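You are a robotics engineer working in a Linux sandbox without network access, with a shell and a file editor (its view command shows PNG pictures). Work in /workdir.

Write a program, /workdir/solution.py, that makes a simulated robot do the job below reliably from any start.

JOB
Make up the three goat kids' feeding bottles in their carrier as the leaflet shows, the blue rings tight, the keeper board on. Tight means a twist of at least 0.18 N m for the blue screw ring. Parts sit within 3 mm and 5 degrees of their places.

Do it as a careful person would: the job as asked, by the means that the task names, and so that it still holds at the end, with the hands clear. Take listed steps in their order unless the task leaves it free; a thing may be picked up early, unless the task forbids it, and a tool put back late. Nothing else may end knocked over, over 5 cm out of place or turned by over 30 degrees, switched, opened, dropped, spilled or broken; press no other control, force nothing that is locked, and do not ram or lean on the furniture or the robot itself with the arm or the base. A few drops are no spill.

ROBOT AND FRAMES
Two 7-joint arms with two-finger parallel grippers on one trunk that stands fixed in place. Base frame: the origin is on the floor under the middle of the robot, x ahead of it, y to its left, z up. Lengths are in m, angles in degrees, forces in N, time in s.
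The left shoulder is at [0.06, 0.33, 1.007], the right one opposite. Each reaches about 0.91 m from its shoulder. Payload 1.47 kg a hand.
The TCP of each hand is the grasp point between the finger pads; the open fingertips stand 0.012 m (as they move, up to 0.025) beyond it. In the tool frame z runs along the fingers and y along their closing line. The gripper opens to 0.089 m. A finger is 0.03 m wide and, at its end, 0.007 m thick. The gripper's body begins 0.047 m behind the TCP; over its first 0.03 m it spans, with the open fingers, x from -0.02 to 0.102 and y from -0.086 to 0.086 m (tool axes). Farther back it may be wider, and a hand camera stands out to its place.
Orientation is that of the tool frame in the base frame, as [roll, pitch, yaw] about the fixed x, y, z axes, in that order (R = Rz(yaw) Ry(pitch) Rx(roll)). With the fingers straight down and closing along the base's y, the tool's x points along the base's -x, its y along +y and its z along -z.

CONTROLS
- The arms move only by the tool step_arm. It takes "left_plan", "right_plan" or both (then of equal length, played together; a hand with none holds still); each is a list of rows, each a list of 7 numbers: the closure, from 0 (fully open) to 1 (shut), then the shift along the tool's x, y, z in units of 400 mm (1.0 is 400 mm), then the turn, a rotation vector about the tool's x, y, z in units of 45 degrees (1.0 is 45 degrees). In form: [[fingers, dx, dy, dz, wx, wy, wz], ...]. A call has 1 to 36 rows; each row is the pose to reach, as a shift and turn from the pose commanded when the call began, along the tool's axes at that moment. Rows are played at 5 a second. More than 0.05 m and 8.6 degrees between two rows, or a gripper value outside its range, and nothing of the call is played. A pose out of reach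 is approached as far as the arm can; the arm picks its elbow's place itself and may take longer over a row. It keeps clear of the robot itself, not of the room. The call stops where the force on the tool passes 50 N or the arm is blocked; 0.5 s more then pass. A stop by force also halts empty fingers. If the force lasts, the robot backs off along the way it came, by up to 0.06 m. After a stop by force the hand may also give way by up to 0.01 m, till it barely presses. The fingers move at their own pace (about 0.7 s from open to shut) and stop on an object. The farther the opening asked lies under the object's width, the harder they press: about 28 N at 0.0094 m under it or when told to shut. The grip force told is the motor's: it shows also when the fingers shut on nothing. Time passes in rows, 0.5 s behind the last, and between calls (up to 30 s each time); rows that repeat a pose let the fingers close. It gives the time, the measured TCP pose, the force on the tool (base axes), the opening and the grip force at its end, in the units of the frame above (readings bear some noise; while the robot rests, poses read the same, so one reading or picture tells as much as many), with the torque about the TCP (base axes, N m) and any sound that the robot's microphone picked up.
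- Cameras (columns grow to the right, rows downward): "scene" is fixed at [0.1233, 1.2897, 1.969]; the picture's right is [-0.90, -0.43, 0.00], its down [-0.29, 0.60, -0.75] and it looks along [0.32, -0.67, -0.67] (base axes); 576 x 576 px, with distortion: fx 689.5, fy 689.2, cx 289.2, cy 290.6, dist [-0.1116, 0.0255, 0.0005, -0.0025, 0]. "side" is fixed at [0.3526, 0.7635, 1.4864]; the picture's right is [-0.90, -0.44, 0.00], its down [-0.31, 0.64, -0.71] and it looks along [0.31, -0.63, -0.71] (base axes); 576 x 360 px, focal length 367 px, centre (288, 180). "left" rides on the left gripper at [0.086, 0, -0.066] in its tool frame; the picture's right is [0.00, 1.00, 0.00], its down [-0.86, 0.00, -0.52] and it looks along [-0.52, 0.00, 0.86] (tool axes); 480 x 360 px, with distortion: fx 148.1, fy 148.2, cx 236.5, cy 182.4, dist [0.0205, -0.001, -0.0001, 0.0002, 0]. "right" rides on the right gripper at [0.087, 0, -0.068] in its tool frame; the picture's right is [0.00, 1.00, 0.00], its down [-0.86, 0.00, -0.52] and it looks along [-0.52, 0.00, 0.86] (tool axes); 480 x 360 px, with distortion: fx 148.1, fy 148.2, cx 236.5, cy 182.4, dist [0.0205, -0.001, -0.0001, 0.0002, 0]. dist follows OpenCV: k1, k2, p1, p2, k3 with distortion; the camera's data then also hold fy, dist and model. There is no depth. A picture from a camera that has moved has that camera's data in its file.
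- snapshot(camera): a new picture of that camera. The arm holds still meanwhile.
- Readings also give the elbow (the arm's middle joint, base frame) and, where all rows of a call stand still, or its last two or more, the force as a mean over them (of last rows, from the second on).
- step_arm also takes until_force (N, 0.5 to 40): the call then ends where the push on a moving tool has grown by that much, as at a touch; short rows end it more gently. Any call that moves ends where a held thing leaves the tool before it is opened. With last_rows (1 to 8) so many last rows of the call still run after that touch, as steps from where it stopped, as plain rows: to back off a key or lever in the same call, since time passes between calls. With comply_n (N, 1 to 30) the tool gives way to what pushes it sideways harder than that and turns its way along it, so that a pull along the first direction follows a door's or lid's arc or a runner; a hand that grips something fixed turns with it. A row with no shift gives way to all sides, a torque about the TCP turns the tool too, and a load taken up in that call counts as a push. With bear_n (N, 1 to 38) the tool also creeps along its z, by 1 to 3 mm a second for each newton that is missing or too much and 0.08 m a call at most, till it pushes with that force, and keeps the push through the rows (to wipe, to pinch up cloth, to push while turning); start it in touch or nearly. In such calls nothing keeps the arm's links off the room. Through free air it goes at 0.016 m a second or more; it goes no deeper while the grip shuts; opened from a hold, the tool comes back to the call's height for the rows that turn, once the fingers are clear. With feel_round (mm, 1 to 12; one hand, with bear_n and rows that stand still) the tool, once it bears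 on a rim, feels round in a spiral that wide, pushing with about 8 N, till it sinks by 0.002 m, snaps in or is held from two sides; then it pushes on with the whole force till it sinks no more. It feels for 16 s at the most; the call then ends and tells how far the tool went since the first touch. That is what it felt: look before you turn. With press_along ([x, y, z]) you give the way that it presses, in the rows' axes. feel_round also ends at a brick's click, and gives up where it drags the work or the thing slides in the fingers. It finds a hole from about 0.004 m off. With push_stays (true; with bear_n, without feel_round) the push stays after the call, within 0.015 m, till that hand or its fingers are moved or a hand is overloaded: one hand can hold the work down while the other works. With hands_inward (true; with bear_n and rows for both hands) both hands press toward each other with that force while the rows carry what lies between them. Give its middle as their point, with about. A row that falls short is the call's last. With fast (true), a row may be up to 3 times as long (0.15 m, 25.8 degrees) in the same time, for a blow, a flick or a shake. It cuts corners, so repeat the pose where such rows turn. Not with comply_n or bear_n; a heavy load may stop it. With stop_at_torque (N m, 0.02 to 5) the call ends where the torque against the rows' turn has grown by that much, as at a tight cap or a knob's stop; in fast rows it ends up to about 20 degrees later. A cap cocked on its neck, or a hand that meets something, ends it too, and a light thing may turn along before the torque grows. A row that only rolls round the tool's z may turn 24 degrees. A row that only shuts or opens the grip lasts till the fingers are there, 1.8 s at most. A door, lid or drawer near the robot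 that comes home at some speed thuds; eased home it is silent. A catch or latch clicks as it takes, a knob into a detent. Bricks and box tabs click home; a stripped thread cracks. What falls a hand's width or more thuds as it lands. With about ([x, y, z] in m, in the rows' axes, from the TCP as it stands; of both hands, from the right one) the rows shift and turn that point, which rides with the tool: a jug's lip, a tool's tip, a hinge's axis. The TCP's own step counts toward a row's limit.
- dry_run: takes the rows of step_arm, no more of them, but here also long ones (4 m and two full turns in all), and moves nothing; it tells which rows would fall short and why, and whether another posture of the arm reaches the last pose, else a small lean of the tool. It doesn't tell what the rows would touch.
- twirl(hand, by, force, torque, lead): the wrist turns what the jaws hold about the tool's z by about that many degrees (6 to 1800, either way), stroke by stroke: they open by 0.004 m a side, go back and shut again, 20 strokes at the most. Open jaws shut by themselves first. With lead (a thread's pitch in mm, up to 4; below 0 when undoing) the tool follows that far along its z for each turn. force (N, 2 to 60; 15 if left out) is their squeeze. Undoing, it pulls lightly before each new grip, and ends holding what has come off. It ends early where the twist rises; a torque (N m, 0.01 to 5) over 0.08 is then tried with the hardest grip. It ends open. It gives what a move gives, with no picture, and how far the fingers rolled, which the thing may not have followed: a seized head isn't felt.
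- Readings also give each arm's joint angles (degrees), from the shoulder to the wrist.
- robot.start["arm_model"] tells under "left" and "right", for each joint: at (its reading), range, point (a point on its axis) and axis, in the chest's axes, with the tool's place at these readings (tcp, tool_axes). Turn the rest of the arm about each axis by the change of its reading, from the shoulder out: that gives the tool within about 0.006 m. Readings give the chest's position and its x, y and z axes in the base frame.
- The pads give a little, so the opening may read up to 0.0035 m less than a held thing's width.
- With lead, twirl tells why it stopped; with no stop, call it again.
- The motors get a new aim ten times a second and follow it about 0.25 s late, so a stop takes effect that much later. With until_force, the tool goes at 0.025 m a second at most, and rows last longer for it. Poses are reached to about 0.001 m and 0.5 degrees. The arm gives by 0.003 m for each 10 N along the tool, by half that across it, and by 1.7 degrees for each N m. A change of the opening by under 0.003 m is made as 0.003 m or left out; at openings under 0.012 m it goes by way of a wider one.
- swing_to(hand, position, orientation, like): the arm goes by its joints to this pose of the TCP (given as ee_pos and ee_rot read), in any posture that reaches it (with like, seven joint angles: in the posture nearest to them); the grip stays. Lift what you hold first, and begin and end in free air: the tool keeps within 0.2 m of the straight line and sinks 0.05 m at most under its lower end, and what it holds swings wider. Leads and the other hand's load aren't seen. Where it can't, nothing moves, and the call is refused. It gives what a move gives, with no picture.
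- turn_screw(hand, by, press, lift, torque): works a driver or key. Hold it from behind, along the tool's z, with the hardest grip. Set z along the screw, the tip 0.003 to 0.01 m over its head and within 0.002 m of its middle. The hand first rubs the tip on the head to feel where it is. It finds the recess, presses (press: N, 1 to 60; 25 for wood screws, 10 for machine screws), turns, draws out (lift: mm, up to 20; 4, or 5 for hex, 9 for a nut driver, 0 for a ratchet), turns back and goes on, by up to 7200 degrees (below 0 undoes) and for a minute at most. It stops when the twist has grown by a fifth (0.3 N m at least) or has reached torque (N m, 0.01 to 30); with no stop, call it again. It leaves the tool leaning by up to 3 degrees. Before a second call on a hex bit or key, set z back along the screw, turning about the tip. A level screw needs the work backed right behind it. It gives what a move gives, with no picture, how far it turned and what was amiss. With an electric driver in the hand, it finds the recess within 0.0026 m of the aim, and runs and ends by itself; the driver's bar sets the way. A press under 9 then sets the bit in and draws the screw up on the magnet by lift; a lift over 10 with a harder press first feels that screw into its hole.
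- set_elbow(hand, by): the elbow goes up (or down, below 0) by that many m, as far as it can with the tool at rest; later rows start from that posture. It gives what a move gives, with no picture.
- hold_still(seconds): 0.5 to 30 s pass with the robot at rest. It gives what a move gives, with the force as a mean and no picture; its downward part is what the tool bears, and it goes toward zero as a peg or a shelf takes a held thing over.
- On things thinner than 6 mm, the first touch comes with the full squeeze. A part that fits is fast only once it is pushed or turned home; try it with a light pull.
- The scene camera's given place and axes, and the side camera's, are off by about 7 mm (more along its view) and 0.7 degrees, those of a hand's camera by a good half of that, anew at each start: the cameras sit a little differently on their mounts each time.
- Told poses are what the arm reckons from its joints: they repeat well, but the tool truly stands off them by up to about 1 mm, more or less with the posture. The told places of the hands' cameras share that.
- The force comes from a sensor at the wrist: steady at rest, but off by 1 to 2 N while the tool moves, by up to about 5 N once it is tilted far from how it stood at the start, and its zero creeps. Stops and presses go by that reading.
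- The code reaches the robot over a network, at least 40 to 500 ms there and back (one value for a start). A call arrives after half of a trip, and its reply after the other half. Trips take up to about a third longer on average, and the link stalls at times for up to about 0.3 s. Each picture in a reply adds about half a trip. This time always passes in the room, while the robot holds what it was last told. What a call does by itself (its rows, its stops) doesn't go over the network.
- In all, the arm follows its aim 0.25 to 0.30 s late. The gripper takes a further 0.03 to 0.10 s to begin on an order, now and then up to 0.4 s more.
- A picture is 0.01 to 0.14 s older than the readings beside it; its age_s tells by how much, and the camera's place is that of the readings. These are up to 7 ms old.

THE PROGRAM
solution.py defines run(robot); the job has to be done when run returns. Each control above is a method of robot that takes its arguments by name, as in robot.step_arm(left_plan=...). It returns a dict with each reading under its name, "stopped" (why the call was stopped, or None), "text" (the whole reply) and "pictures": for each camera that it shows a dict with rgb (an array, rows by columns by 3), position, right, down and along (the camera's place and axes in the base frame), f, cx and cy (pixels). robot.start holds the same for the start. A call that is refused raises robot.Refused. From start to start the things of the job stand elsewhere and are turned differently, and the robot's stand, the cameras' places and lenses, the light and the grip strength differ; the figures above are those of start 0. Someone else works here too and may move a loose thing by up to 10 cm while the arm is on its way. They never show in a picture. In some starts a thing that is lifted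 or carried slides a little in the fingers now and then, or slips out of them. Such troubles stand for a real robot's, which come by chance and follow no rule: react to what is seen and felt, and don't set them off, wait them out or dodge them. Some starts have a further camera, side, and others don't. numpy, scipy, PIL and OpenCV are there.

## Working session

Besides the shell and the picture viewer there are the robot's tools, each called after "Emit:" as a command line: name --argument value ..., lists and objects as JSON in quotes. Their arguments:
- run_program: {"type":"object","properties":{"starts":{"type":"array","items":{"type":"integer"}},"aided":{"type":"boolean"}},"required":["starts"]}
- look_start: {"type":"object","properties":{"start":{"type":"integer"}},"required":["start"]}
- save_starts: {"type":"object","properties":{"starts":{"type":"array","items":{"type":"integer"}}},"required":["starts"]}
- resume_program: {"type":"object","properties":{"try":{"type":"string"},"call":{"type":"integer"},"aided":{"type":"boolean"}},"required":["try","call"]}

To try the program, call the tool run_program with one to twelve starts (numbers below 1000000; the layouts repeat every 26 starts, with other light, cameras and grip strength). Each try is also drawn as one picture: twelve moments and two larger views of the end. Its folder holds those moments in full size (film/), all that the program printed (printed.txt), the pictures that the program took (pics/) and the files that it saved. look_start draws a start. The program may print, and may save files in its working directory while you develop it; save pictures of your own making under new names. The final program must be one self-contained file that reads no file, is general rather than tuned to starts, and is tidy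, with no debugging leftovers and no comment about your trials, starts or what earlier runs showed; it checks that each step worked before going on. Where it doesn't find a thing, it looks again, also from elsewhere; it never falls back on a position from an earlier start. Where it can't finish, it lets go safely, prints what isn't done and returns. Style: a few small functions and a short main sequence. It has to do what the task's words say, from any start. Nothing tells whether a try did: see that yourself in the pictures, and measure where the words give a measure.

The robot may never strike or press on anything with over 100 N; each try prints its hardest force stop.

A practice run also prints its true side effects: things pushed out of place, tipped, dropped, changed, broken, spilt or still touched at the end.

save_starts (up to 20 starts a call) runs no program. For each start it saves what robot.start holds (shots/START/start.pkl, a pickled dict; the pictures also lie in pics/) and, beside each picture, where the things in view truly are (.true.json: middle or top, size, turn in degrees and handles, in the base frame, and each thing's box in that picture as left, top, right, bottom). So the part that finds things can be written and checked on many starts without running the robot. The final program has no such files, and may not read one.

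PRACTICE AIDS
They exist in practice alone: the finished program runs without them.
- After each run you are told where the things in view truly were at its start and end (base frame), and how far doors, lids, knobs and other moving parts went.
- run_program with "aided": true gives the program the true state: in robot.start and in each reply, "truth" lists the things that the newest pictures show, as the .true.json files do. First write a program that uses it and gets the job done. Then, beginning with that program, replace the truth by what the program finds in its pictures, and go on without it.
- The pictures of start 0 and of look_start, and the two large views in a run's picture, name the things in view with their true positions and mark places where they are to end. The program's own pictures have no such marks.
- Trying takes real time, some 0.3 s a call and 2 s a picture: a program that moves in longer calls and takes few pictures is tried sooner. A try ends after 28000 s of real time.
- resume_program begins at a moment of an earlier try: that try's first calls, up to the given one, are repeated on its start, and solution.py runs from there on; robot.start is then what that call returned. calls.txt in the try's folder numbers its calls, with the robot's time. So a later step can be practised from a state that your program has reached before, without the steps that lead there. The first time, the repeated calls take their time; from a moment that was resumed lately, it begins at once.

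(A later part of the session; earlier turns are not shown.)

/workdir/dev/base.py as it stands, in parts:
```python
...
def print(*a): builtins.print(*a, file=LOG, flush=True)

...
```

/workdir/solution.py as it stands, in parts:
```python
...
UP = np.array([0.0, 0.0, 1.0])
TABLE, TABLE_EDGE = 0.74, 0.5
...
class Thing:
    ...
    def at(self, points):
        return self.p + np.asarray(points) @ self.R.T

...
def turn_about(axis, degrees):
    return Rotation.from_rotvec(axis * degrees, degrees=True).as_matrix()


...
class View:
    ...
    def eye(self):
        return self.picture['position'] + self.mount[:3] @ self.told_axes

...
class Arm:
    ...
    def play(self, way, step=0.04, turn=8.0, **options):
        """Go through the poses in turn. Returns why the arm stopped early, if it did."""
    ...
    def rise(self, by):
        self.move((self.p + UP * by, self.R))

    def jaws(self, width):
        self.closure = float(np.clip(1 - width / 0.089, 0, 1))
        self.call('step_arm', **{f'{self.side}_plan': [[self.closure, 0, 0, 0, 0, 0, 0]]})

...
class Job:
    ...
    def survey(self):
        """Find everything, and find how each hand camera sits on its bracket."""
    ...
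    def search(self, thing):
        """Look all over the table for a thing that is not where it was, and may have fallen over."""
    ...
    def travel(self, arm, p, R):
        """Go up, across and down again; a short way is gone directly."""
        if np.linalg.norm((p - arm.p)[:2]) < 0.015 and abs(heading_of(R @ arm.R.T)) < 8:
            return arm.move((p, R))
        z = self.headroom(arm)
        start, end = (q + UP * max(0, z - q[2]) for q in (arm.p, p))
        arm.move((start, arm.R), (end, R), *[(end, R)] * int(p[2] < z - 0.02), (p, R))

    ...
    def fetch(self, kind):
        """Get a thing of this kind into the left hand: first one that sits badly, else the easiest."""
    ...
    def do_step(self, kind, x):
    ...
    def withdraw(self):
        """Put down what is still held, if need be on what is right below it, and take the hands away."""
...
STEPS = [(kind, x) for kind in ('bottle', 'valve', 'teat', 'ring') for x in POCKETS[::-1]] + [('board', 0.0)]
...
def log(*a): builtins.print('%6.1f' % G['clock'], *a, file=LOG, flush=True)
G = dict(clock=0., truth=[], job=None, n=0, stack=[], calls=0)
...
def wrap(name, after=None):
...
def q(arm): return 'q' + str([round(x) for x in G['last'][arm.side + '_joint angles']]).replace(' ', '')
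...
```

```bash
cd /workdir && cat > dev/drops6.py <<'EOF'

# ======== dev: lay a bottle along the carrier's front wall, then fit the three bottles ========
def _run(robot):
    job = Job(robot); G['job'] = job
    try:
        job.survey(); c = job.carrier; arm = job.left
        rnd = np.random.default_rng(int(c.p[0] * 1e6)); sign = rnd.choice([-1, 1]); x = rnd.uniform(-.03, .06)
        b = job.fetch('bottle')
        R = turn_about(c.R[:, 1], sign * 38) @ turn_about(UP, c.yaw) @ arm.held_R.T
        foot = c.at((x - sign * .04, -.069, .024))
        job.travel(arm, foot - R @ arm.held_p + UP * .06, R); arm.play([(foot - R @ arm.held_p, R)], until_force=4)
        arm.held = None; arm.jaws(.07); arm.rise(.06); b.p[2] = TABLE; b.R = np.eye(3); job.search(b)
        log('STAGED', sign, ((b.middle - c.p) @ c.R).round(3), 'pointing %.0f carrier %.0f' % (b.pointing, c.yaw))
        for step in STEPS[:3]: job.do_step(*step)
    except Trouble as t: builtins.print('Stopped', t)
    job.withdraw()
wrap('slide', lambda s, r, t, tip, R, st: log('  SLID', r, tip.round(3), st.round(3), 'h%.0f l%.0f' % (s.left.heading, s.left.lean), s.left.p.round(3), q(s.left)))
EOF
dev/mk h; cat dev/drops6.py >> solution.py
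```

```text
1296 solution.py
```

Emit:
run_program --starts '[7,22,1,4,2,8]' --aided true

```text
start 7: the program ran to its end; ended at 452 s after 232 calls; force stops 0; side effects: none; picture: runs/075_start7/film.png
truly, at the start (base frame, m): wooden bottle carrier middle [0.742, 0.172, 0.807], turned -107.0 degrees; square feeding bottle middle [0.611, 0.343, 0.799], turned -83.0 degrees; yellow flow valve middle [0.572, -0.042, 0.751], turned -91.0 degrees; red rubber teat middle [0.669, -0.044, 0.764], turned -93.0 degrees; square feeding bottle middle [0.561, 0.449, 0.799], turned -107.0 degrees; yellow flow valve middle [0.555, -0.108, 0.751], turned -97.0 degrees; red rubber teat middle [0.67, -0.138, 0.764], turned -68.0 degrees; square feeding bottle middle [0.67, 0.468, 0.799], turned -94.0 degrees; yellow flow valve middle [0.591, -0.245, 0.751], turned -90.0 degrees; red rubber teat middle [0.658, -0.2, 0.764], turned -116.0 degrees; dark keeper board middle [0.579, 0.138, 0.746], turned -90.0 degrees; blue screw ring middle [0.767, -0.058, 0.751], turned -24.0 degrees; blue screw ring middle [0.854, -0.086, 0.751], turned 14.0 degrees; blue screw ring middle [0.751, -0.173, 0.751], turned 28.0 degrees
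truly, at the end (base frame, m): wooden bottle carrier middle [0.742, 0.172, 0.807], turned -107.0 degrees; square feeding bottle middle [0.742, 0.172, 0.814], turned -107.0 degrees; yellow flow valve middle [0.572, -0.042, 0.751], turned -91.0 degrees; red rubber teat middle [0.669, -0.044, 0.764], turned -93.0 degrees; square feeding bottle middle [0.766, 0.253, 0.814], turned 163.0 degrees; yellow flow valve middle [0.555, -0.108, 0.751], turned -97.0 degrees; red rubber teat middle [0.67, -0.138, 0.764], turned -68.0 degrees; square feeding bottle middle [0.717, 0.091, 0.814], turned -107.0 degrees; yellow flow valve middle [0.591, -0.245, 0.751], turned -90.0 degrees; red rubber teat middle [0.658, -0.2, 0.764], turned -116.0 degrees; dark keeper board middle [0.579, 0.138, 0.746], turned -90.0 degrees; blue screw ring middle [0.767, -0.058, 0.751], turned -24.0 degrees; blue screw ring middle [0.854, -0.086, 0.751], turned 14.0 degrees; blue screw ring middle [0.751, -0.173, 0.751], turned 28.0 degrees

start 22: the program ran to its end; ended at 570 s after 259 calls; force stops 0; side effects: none; picture: runs/075_start22/film.png
truly, at the start (base frame, m): wooden bottle carrier middle [0.729, 0.139, 0.807], turned -68.0 degrees; square feeding bottle middle [0.683, 0.345, 0.799], turned -88.0 degrees; yellow flow valve middle [0.586, -0.054, 0.751], turned -106.0 degrees; red rubber teat middle [0.652, -0.073, 0.764], turned -82.0 degrees; square feeding bottle middle [0.596, 0.453, 0.799], turned -63.0 degrees; yellow flow valve middle [0.553, -0.144, 0.751], turned -116.0 degrees; red rubber teat middle [0.666, -0.132, 0.764], turned -75.0 degrees; square feeding bottle middle [0.731, 0.452, 0.799], turned -58.0 degrees; yellow flow valve middle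 [0.592, -0.239, 0.751], turned -100.0 degrees; red rubber teat middle [0.687, -0.214, 0.764], turned -120.0 degrees; dark keeper board middle [0.589, 0.177, 0.746], turned -89.0 degrees; blue screw ring middle [0.747, -0.083, 0.751], turned -16.0 degrees; blue screw ring middle [0.858, -0.081, 0.751], turned 29.0 degrees; blue screw ring middle [0.781, -0.168, 0.751], turned -26.0 degrees
truly, at the end (base frame, m): wooden bottle carrier middle [0.729, 0.139, 0.807], turned -68.0 degrees; square feeding bottle middle [0.728, 0.139, 0.814], turned -68.0 degrees; yellow flow valve middle [0.586, -0.054, 0.751], turned -106.0 degrees; red rubber teat middle [0.652, -0.073, 0.764], turned -82.0 degrees; square feeding bottle middle [0.76, 0.062, 0.814], turned -68.0 degrees; yellow flow valve middle [0.553, -0.144, 0.751], turned -116.0 degrees; red rubber teat middle [0.666, -0.132, 0.764], turned -75.0 degrees; square feeding bottle middle [0.697, 0.217, 0.814], turned -158.0 degrees; yellow flow valve middle [0.592, -0.239, 0.751], turned -100.0 degrees; red rubber teat middle [0.687, -0.214, 0.764], turned -120.0 degrees; dark keeper board middle [0.566, 0.181, 0.746], turned -83.0 degrees; blue screw ring middle [0.747, -0.083, 0.751], turned -16.0 degrees; blue screw ring middle [0.858, -0.081, 0.751], turned 29.0 degrees; blue screw ring middle [0.781, -0.168, 0.751], turned -26.0 degrees

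start 1: the program ran to its end; ended at 365 s after 187 calls; force stops 0; side effects: none; picture: runs/075_start1/film.png
truly, at the start (base frame, m): wooden bottle carrier middle [0.75, 0.152, 0.807], turned -97.0 degrees; square feeding bottle middle [0.625, 0.331, 0.799], turned -77.0 degrees; yellow flow valve middle [0.652, -0.133, 0.751], turned -82.0 degrees; red rubber teat middle [0.668, -0.068, 0.764], turned -86.0 degrees; square feeding bottle middle [0.661, 0.528, 0.799], turned -60.0 degrees; yellow flow valve middle [0.582, -0.092, 0.751], turned -123.0 degrees; red rubber teat middle [0.739, -0.176, 0.764], turned -96.0 degrees; square feeding bottle middle [0.746, 0.366, 0.799], turned -94.0 degrees; yellow flow valve middle [0.586, -0.217, 0.751], turned -80.0 degrees; red rubber teat middle [0.655, -0.191, 0.764], turned -92.0 degrees; dark keeper board middle [0.571, 0.125, 0.746], turned -83.0 degrees; blue screw ring middle [0.764, -0.061, 0.751], turned 30.0 degrees; blue screw ring middle [0.866, -0.152, 0.751], turned 3.0 degrees; blue screw ring middle [0.741, -0.251, 0.751], turned -7.0 degrees
truly, at the end (base frame, m): wooden bottle carrier middle [0.75, 0.152, 0.807], turned -97.0 degrees; square feeding bottle middle [0.761, 0.236, 0.814], turned 173.0 degrees; yellow flow valve middle [0.652, -0.133, 0.751], turned -82.0 degrees; red rubber teat middle [0.668, -0.068, 0.764], turned -86.0 degrees; square feeding bottle middle [0.738, 0.068, 0.814], turned -97.0 degrees; yellow flow valve middle [0.582, -0.092, 0.751], turned -123.0 degrees; red rubber teat middle [0.739, -0.176, 0.764], turned -96.0 degrees; square feeding bottle middle [0.749, 0.151, 0.814], turned -98.0 degrees; yellow flow valve middle [0.586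, -0.217, 0.751], turned -80.0 degrees; red rubber teat middle [0.655, -0.191, 0.764], turned -92.0 degrees; dark keeper board middle [0.571, 0.125, 0.746], turned -83.0 degrees; blue screw ring middle [0.764, -0.061, 0.751], turned 30.0 degrees; blue screw ring middle [0.866, -0.152, 0.751], turned 3.0 degrees; blue screw ring middle [0.741, -0.251, 0.751], turned -7.0 degrees

start 4: the program ran to its end; ended at 419 s after 194 calls; force stops 0; side effects: none; picture: runs/075_start4/film.png
truly, at the start (base frame, m): wooden bottle carrier middle [0.725, 0.176, 0.807], turned -77.0 degrees; square feeding bottle middle [0.575, 0.397, 0.799], turned -63.0 degrees; yellow flow valve middle [0.662, -0.081, 0.751], turned -76.0 degrees; red rubber teat middle [0.716, -0.035, 0.764], turned -90.0 degrees; square feeding bottle middle [0.605, 0.524, 0.799], turned -97.0 degrees; yellow flow valve middle [0.564, -0.092, 0.751], turned -83.0 degrees; red rubber teat middle [0.706, -0.142, 0.764], turned -99.0 degrees; square feeding bottle middle [0.681, 0.415, 0.799], turned -85.0 degrees; yellow flow valve middle [0.584, -0.206, 0.751], turned -96.0 degrees; red rubber teat middle [0.657, -0.24, 0.764], turned -115.0 degrees; dark keeper board middle [0.576, 0.116, 0.746], turned -83.0 degrees; blue screw ring middle [0.779, -0.077, 0.751], turned 4.0 degrees; blue screw ring middle [0.87, -0.115, 0.751], turned -9.0 degrees; blue screw ring middle [0.767, -0.209, 0.751], turned -6.0 degrees
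truly, at the end (base frame, m): wooden bottle carrier middle [0.725, 0.176, 0.807], turned -77.0 degrees; square feeding bottle middle [0.705, 0.258, 0.814], turned -166.0 degrees; yellow flow valve middle [0.662, -0.081, 0.751], turned -76.0 degrees; red rubber teat middle [0.716, -0.035, 0.764], turned -90.0 degrees; square feeding bottle middle [0.724, 0.176, 0.814], turned -77.0 degrees; yellow flow valve middle [0.564, -0.092, 0.751], turned -83.0 degrees; red rubber teat middle [0.706, -0.142, 0.764], turned -99.0 degrees; square feeding bottle middle [0.744, 0.094, 0.814], turned -76.0 degrees; yellow flow valve middle [0.584, -0.206, 0.751], turned -96.0 degrees; red rubber teat middle [0.657, -0.24, 0.764], turned -115.0 degrees; dark keeper board middle [0.576, 0.116, 0.746], turned -83.0 degrees; blue screw ring middle [0.779, -0.077, 0.751], turned 4.0 degrees; blue screw ring middle [0.87, -0.115, 0.751], turned -9.0 degrees; blue screw ring middle [0.767, -0.209, 0.751], turned -6.0 degrees

start 2: the program ran to its end; ended at 473 s after 240 calls; force stops 0; side effects: none; picture: runs/075_start2/film.png
truly, at the start (base frame, m): wooden bottle carrier middle [0.717, 0.18, 0.807], turned -90.0 degrees; square feeding bottle middle [0.625, 0.412, 0.799], turned -93.0 degrees; yellow flow valve middle [0.573, -0.028, 0.751], turned -105.0 degrees; red rubber teat middle [0.647, -0.029, 0.764], turned -117.0 degrees; square feeding bottle middle [0.606, 0.53, 0.799], turned -59.0 degrees; yellow flow valve middle [0.558, -0.113, 0.751], turned -87.0 degrees; red rubber teat middle [0.735, -0.141, 0.764], turned -120.0 degrees; square feeding bottle middle [0.74, 0.467, 0.799], turned -81.0 degrees; yellow flow valve middle [0.668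, -0.096, 0.751], turned -92.0 degrees; red rubber teat middle [0.649, -0.231, 0.764], turned -76.0 degrees; dark keeper board middle [0.6, 0.196, 0.746], turned -94.0 degrees; blue screw ring middle [0.771, -0.039, 0.751], turned 25.0 degrees; blue screw ring middle [0.808, -0.112, 0.751], turned -25.0 degrees; blue screw ring middle [0.745, -0.251, 0.751], turned -7.0 degrees
truly, at the end (base frame, m): wooden bottle carrier middle [0.717, 0.18, 0.807], turned -90.0 degrees; square feeding bottle middle [0.717, 0.18, 0.814], turned -92.0 degrees; yellow flow valve middle [0.573, -0.028, 0.751], turned -105.0 degrees; red rubber teat middle [0.647, -0.029, 0.764], turned -117.0 degrees; square feeding bottle middle [0.715, 0.264, 0.814], turned -180.0 degrees; yellow flow valve middle [0.558, -0.113, 0.751], turned -87.0 degrees; red rubber teat middle [0.735, -0.141, 0.764], turned -120.0 degrees; square feeding bottle middle [0.717, 0.096, 0.814], turned -92.0 degrees; yellow flow valve middle [0.668, -0.096, 0.751], turned -92.0 degrees; red rubber teat middle [0.649, -0.231, 0.764], turned -76.0 degrees; dark keeper board middle [0.589, 0.2, 0.746], turned -92.0 degrees; blue screw ring middle [0.771, -0.039, 0.751], turned 25.0 degrees; blue screw ring middle [0.808, -0.112, 0.751], turned -25.0 degrees; blue screw ring middle [0.745, -0.251, 0.751], turned -7.0 degrees

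start 8: the program ran to its end; ended at 423 s after 183 calls; force stops 0; side effects: none; picture: runs/075_start8/film.png
truly, at the start (base frame, m): wooden bottle carrier middle [0.71, 0.151, 0.807], turned -99.0 degrees; square feeding bottle middle [0.572, 0.382, 0.799], turned -108.0 degrees; yellow flow valve middle [0.565, -0.02, 0.751], turned -73.0 degrees; red rubber teat middle [0.689, -0.069, 0.764], turned -91.0 degrees; square feeding bottle middle [0.603, 0.51, 0.799], turned -123.0 degrees; yellow flow valve middle [0.589, -0.131, 0.751], turned -127.0 degrees; red rubber teat middle [0.669, -0.124, 0.764], turned -90.0 degrees; square feeding bottle middle [0.772, 0.429, 0.799], turned -109.0 degrees; yellow flow valve middle [0.585, -0.243, 0.751], turned -122.0 degrees; red rubber teat middle [0.681, -0.22, 0.764], turned -55.0 degrees; dark keeper board middle [0.571, 0.169, 0.746], turned -84.0 degrees; blue screw ring middle [0.755, -0.101, 0.751], turned 22.0 degrees; blue screw ring middle [0.855, -0.129, 0.751], turned -1.0 degrees; blue screw ring middle [0.75, -0.201, 0.751], turned 30.0 degrees
truly, at the end (base frame, m): wooden bottle carrier middle [0.71, 0.151, 0.807], turned -99.0 degrees; square feeding bottle middle [0.723, 0.235, 0.814], turned 170.0 degrees; yellow flow valve middle [0.565, -0.02, 0.751], turned -73.0 degrees; red rubber teat middle [0.689, -0.069, 0.764], turned -91.0 degrees; square feeding bottle middle [0.696, 0.069, 0.814], turned -99.0 degrees; yellow flow valve middle [0.589, -0.131, 0.751], turned -127.0 degrees; red rubber teat middle [0.669, -0.124, 0.764], turned -90.0 degrees; square feeding bottle middle [0.71, 0.152, 0.814], turned -99.0 degrees; yellow flow valve middle [0.585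, -0.243, 0.751], turned -122.0 degrees; red rubber teat middle [0.681, -0.22, 0.764], turned -55.0 degrees; dark keeper board middle [0.571, 0.169, 0.746], turned -84.0 degrees; blue screw ring middle [0.755, -0.101, 0.751], turned 22.0 degrees; blue screw ring middle [0.855, -0.129, 0.751], turned -1.0 degrees; blue screw ring middle [0.75, -0.201, 0.751], turned 30.0 degrees
```

```bash
cd /workdir; for s in 7 22 1 4 2 8; do echo "== $s"; grep -E "STAGED|SLID|TROUBLE|SEARCHED|take|DROP|TEXT" runs/075_start$s/log.txt | cut -c1-110 | sed 's/ s-1.00.*//; s/ open.*//' ; done; python - <<'EOF'
import cv2,numpy as np
a=cv2.imread('/workdir/runs/073_start338/pics/023_left.png') if __import__('os').path.exists('/workdir/runs/073_start338/pics/023_left.png') else None
b=cv2.imread('/workdir/start0/pics/000_side.png'); c=cv2.imread('/workdir/runs/075_start7/film.png'); print(c.shape)
EOF
```

```text
== 7
  58.4 take #11 left True bottle [0.561 0.449 0.761] h33 l15
 100.9   SEARCHED bottle e[0.4 -2.4 0.8] tilt90/86 y12.1 s0.97/466
 100.9 STAGED -1 [ 0.006 -0.074  0.026] pointing 74 carrier -107
 133.2 take #22 left True bottle [0.671 0.467 0.76 ] h43 l15
 172.2 take #26 left True bottle [0.61  0.342 0.76 ] h1 l15
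 218.5   SLID True [0.637 0.116 0.766] [ 0.07   0.225 -0.   ] h40 l20 [0.7   0.337 0.833] q[-23,36,30,98,-47,4
 251.7   SEARCHED bottle e[-0.3 -1.7 0.0] tilt90/89 y-32.8 s0.97/466
 277.6 take #40 left True bottle [0.721 0.347 0.786] h39 l10
 334.0   SEARCHED bottle e[-0.3 -1.2 1.2] tilt90/87 y35.5 s0.97/466
 354.7 take #53 left True bottle [0.618 0.383 0.786] h2 l-15
 407.2   SEARCHED bottle e[0.7 -1.2 -0.0] tilt0/0 y0.1 s0.97/466
 425.8 take #65 left True bottle [0.602 0.379 0.761] h55 l15
== 22
  66.4 take #11 left True bottle [0.731 0.452 0.76 ] h-20 l15
 117.4   SEARCHED bottle e[-0.9 1.9 -1.1] tilt90/91 y39.6 s0.93/464
 117.4 STAGED 1 [ 0.05  -0.099  0.025] pointing -78 carrier -68
 149.4 take #22 left True bottle [0.596 0.452 0.759] h-27 l15
 190.1 take #26 left True bottle [0.683 0.346 0.759] h-19 l15
 241.0   SLID True [ 0.677 -0.025  0.765] [-0.104  0.26  -0.   ] h0 l20 [0.566 0.235 0.833] q[-18,13,27,134,-3
 280.1   SEARCHED bottle e[-0.2 1.1 1.2] tilt90/90 y11.7 s0.93/464
 307.0   SLID True [0.636 0.192 0.767] [-0.024  0.06  -0.   ] h-4 l30 [0.6   0.252 0.833] q[-29,20,31,130,-68,
 345.8   SEARCHED bottle e[0.3 -0.1 0.9] tilt90/90 y15.7 s0.93/464
 368.0 take #50 left False bottle [0.619 0.387 0.765] h84 l10
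 378.7 take #52 left True bottle [0.617 0.386 0.785] h85 l15
 438.5   SEARCHED bottle e[1.8 -0.0 1.1] tilt90/89 y9.4 s0.93/464
 464.4 take #65 left True bottle [0.564 0.412 0.783] h-4 l60
 519.9   SEARCHED bottle e[-0.1 -0.4 -0.0] tilt0/0 y0.5 s0.93/464
 542.9 take #77 left True bottle [0.583 0.42  0.76 ] h-30 l15
== 1
  55.9 take #11 left True bottle [0.626 0.333 0.76 ] h-40 l15
  98.3   SEARCHED bottle e[0.8 -1.5 3.0] tilt90/83 y-4.6 s1.00/502
  98.3 STAGED -1 [-0.052 -0.072  0.028] pointing 85 carrier -97
 127.9 take #22 left True bottle [0.662 0.529 0.76 ] h-22 l15
 168.2 take #26 left True bottle [0.747 0.367 0.761] h-7 l15
 210.2   SLID True [0.665 0.135 0.768] [ 0.023  0.176 -0.   ] h42 l20 [0.682 0.306 0.834] q[1,30,5,103,-29,37,
 244.3   SEARCHED bottle e[-0.4 -0.9 0.5] tilt90/89 y-2.3 s1.00/502
 267.3 take #40 left True bottle [0.702 0.321 0.785] h57 l-5
 322.6   SEARCHED bottle e[0.2 0.6 0.0] tilt0/0 y-0.2 s1.00/502
 341.4 take #53 left True bottle [0.6   0.36  0.759] h-47 l15
== 4
  61.2 take #11 left True bottle [0.574 0.398 0.761] h-23 l15
 109.1   SEARCHED bottle e[1.1 -1.8 0.6] tilt90/89 y32.5 s0.98/484
 109.1 STAGED -1 [-0.005 -0.065  0.026] pointing 104 carrier -77
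 143.4 take #22 left True bottle [0.68  0.415 0.761] h-53 l15
 186.6 take #26 left True bottle [0.603 0.524 0.759] h-10 l15
 233.2   SLID True [0.668 0.088 0.766] [-0.052  0.219  0.   ] h8 l30 [0.605 0.306 0.833] q[-13,16,11,131,-59,6
 271.4   SEARCHED bottle e[0.6 -0.9 1.1] tilt90/89 y44.8 s0.98/484
 301.1 take #40 left True bottle [0.622 0.32  0.786] h85 l-30
 368.4   SEARCHED bottle e[0.4 0.7 0.0] tilt0/0 y-1.1 s0.98/484
 392.8 take #54 left True bottle [0.78 0.42 0.76] h-43 l15
== 2
  57.5 take #11 left True bottle [0.607 0.531 0.76 ] h-20 l15
 102.5   SEARCHED bottle e[-0.2 2.3 -0.3] tilt90/93 y16.9 s0.75/371
 102.5 STAGED 1 [ 0.083 -0.066  0.026] pointing -91 carrier -90
 136.2 take #22 left True bottle [0.739 0.467 0.76 ] h-49 l15
 192.6 take #27 left True bottle [0.626 0.413 0.761] h-2 l15
 242.0   SLID True [0.642 0.016 0.766] [-0.002  0.313 -0.   ] h-8 l30 [0.629 0.33  0.834] q[-39,24,33,128,-44,
 277.7   SEARCHED bottle e[1.3 -0.1 0.6] tilt90/89 y-3.6 s0.75/371
 305.3 take #41 left True bottle [0.677 0.458 0.784] h76 l20
 359.6   SEARCHED bottle e[2.2 0.2 0.4] tilt90/89 y6.8 s0.75/371
 380.9 take #53 left True bottle [0.557 0.426 0.786] h-12 l60
 432.4   SEARCHED bottle e[1.1 0.1 -0.0] tilt0/0 y-0.2 s0.75/371
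 452.7 take #65 left True bottle [0.58 0.44 0.76] h-28 l15
== 8
  63.7 take #11 left True bottle [0.571 0.382 0.76 ] h26 l15
 114.1   SEARCHED bottle e[-0.1 -1.4 1.2] tilt90/86 y-3.4 s0.99/488
 114.1 STAGED -1 [-0.024 -0.072  0.026] pointing 85 carrier -99
 145.8 take #22 left True bottle [0.602 0.51  0.76 ] h8 l15
 192.1 take #26 left True bottle [0.771 0.428 0.759] h-12 l15
 240.8   SLID True [0.62  0.109 0.766] [ 0.032  0.204 -0.   ] h-11 l30 [0.639 0.315 0.832] q[-45,29,41,124,-56
 283.0   SEARCHED bottle e[-1.0 -0.5 1.6] tilt90/89 y-38.5 s0.99/488
 309.0 take #40 left True bottle [0.666 0.316 0.786] h52 l-15
 371.4   SEARCHED bottle e[-0.2 0.9 -0.0] tilt0/0 y-0.0 s0.99/488
 396.8 take #53 left True bottle [0.598 0.4   0.76 ] h-33 l15
(1000, 1280, 3)
```

```bash
cd /workdir && dev/mk && rm -rf tmp/src_076 && cp -r src tmp/src_076 && cat src/*.py | cmp - solution.py && awk 'length>120' solution.py; python -m pyflakes solution.py 2>/dev/null; grep -nE "open\(|pickle|truth|print\(" solution.py; diff tmp/src_072/g_job.py src/g_job.py
```

```text
1199 solution.py
1198:        print(f'Stopped: {trouble}. Not fitted:', ', '.join(kind for kind, _ in steps))
216c216
<         """Draw the board away from the carrier; for any other part, move its nearest neighbour."""
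---
>         """Slide the board or a lying bottle away from the carrier; for any other part, move its nearest neighbour."""
218a219,220
>         if thing.kind == 'bottle' and thing.fallen and self.push_out(thing):
>             return self.search(thing)
224,227c226,228
<     def draw_off(self, board):
<         """Slide the board sideways, with the shut fingers in its middle hole."""
<         arm, R = self.left, pose((board.yaw + 180) % 180 - 180, 10)
<         offset, away = UP * 0.006 - R[:, 2] * fingertip(0), R[:, 1] * np.sign(R[:, 1] @ (board.p - self.carrier.p))
---
>     def slide(self, thing, tip, R, stroke):
>         """Slide a thing over the table with the shut fingers. Returns False if it was not where it was expected."""
>         arm, p, expected = self.left, tip - R[:, 2] * fingertip(0), thing.p
230,236c231,235
<         self.travel(arm, board.p + offset + UP * HOVER, R)
<         expected = board.p
<         if not self.refresh(arm.look(), board):
<             return self.search(board)
<         if np.linalg.norm(board.p - expected) < 0.005 and not arm.play([(board.p + offset, R)], until_force=6):
<             arm.play([(board.p + offset + away * 0.035, R)], until_force=10)
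<             board.p = board.p + away * 0.022
---
>         self.travel(arm, p + UP * HOVER, R)
>         ready = (self.refresh(arm.look(), thing) and np.linalg.norm(thing.p - expected) < 0.005
>                  and not arm.play([(p, R)], until_force=6))
>         if ready:
>             arm.play([(p + stroke, R)], until_force=10)
237a237,257
>         return ready
> 
>     def draw_off(self, board):
>         """Draw the board sideways by its middle hole."""
>         R = pose((board.yaw + 180) % 180 - 180, 10)
>         away = R[:, 1] * np.sign(R[:, 1] @ (board.p - self.carrier.p))
>         if self.slide(board, board.p + UP * 0.006, R, away * 0.035):
>             board.p = board.p + away * 0.022
>         else:
>             self.search(board)
> 
>     def push_out(self, bottle):
>         """Push a lying bottle along the carrier's front and out past its left end. Returns False without room."""
>         along, across = -self.carrier.R[:, 0], -self.carrier.R[:, 1]
>         length = 0.23 - (bottle.middle - self.carrier.p) @ along
>         tip = bottle.middle + along * (((bottle.corners - bottle.middle) @ along).min() - 0.022) + across * 0.01
>         room, R = pushing_pose(self.left, bottle, tip, along * length, obstacles(self.others(bottle), bottle.p))
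>         if length < 0.03 or room < 0.002:
>             return False
>         self.slide(bottle, tip, R, along * length)
>         return True
```

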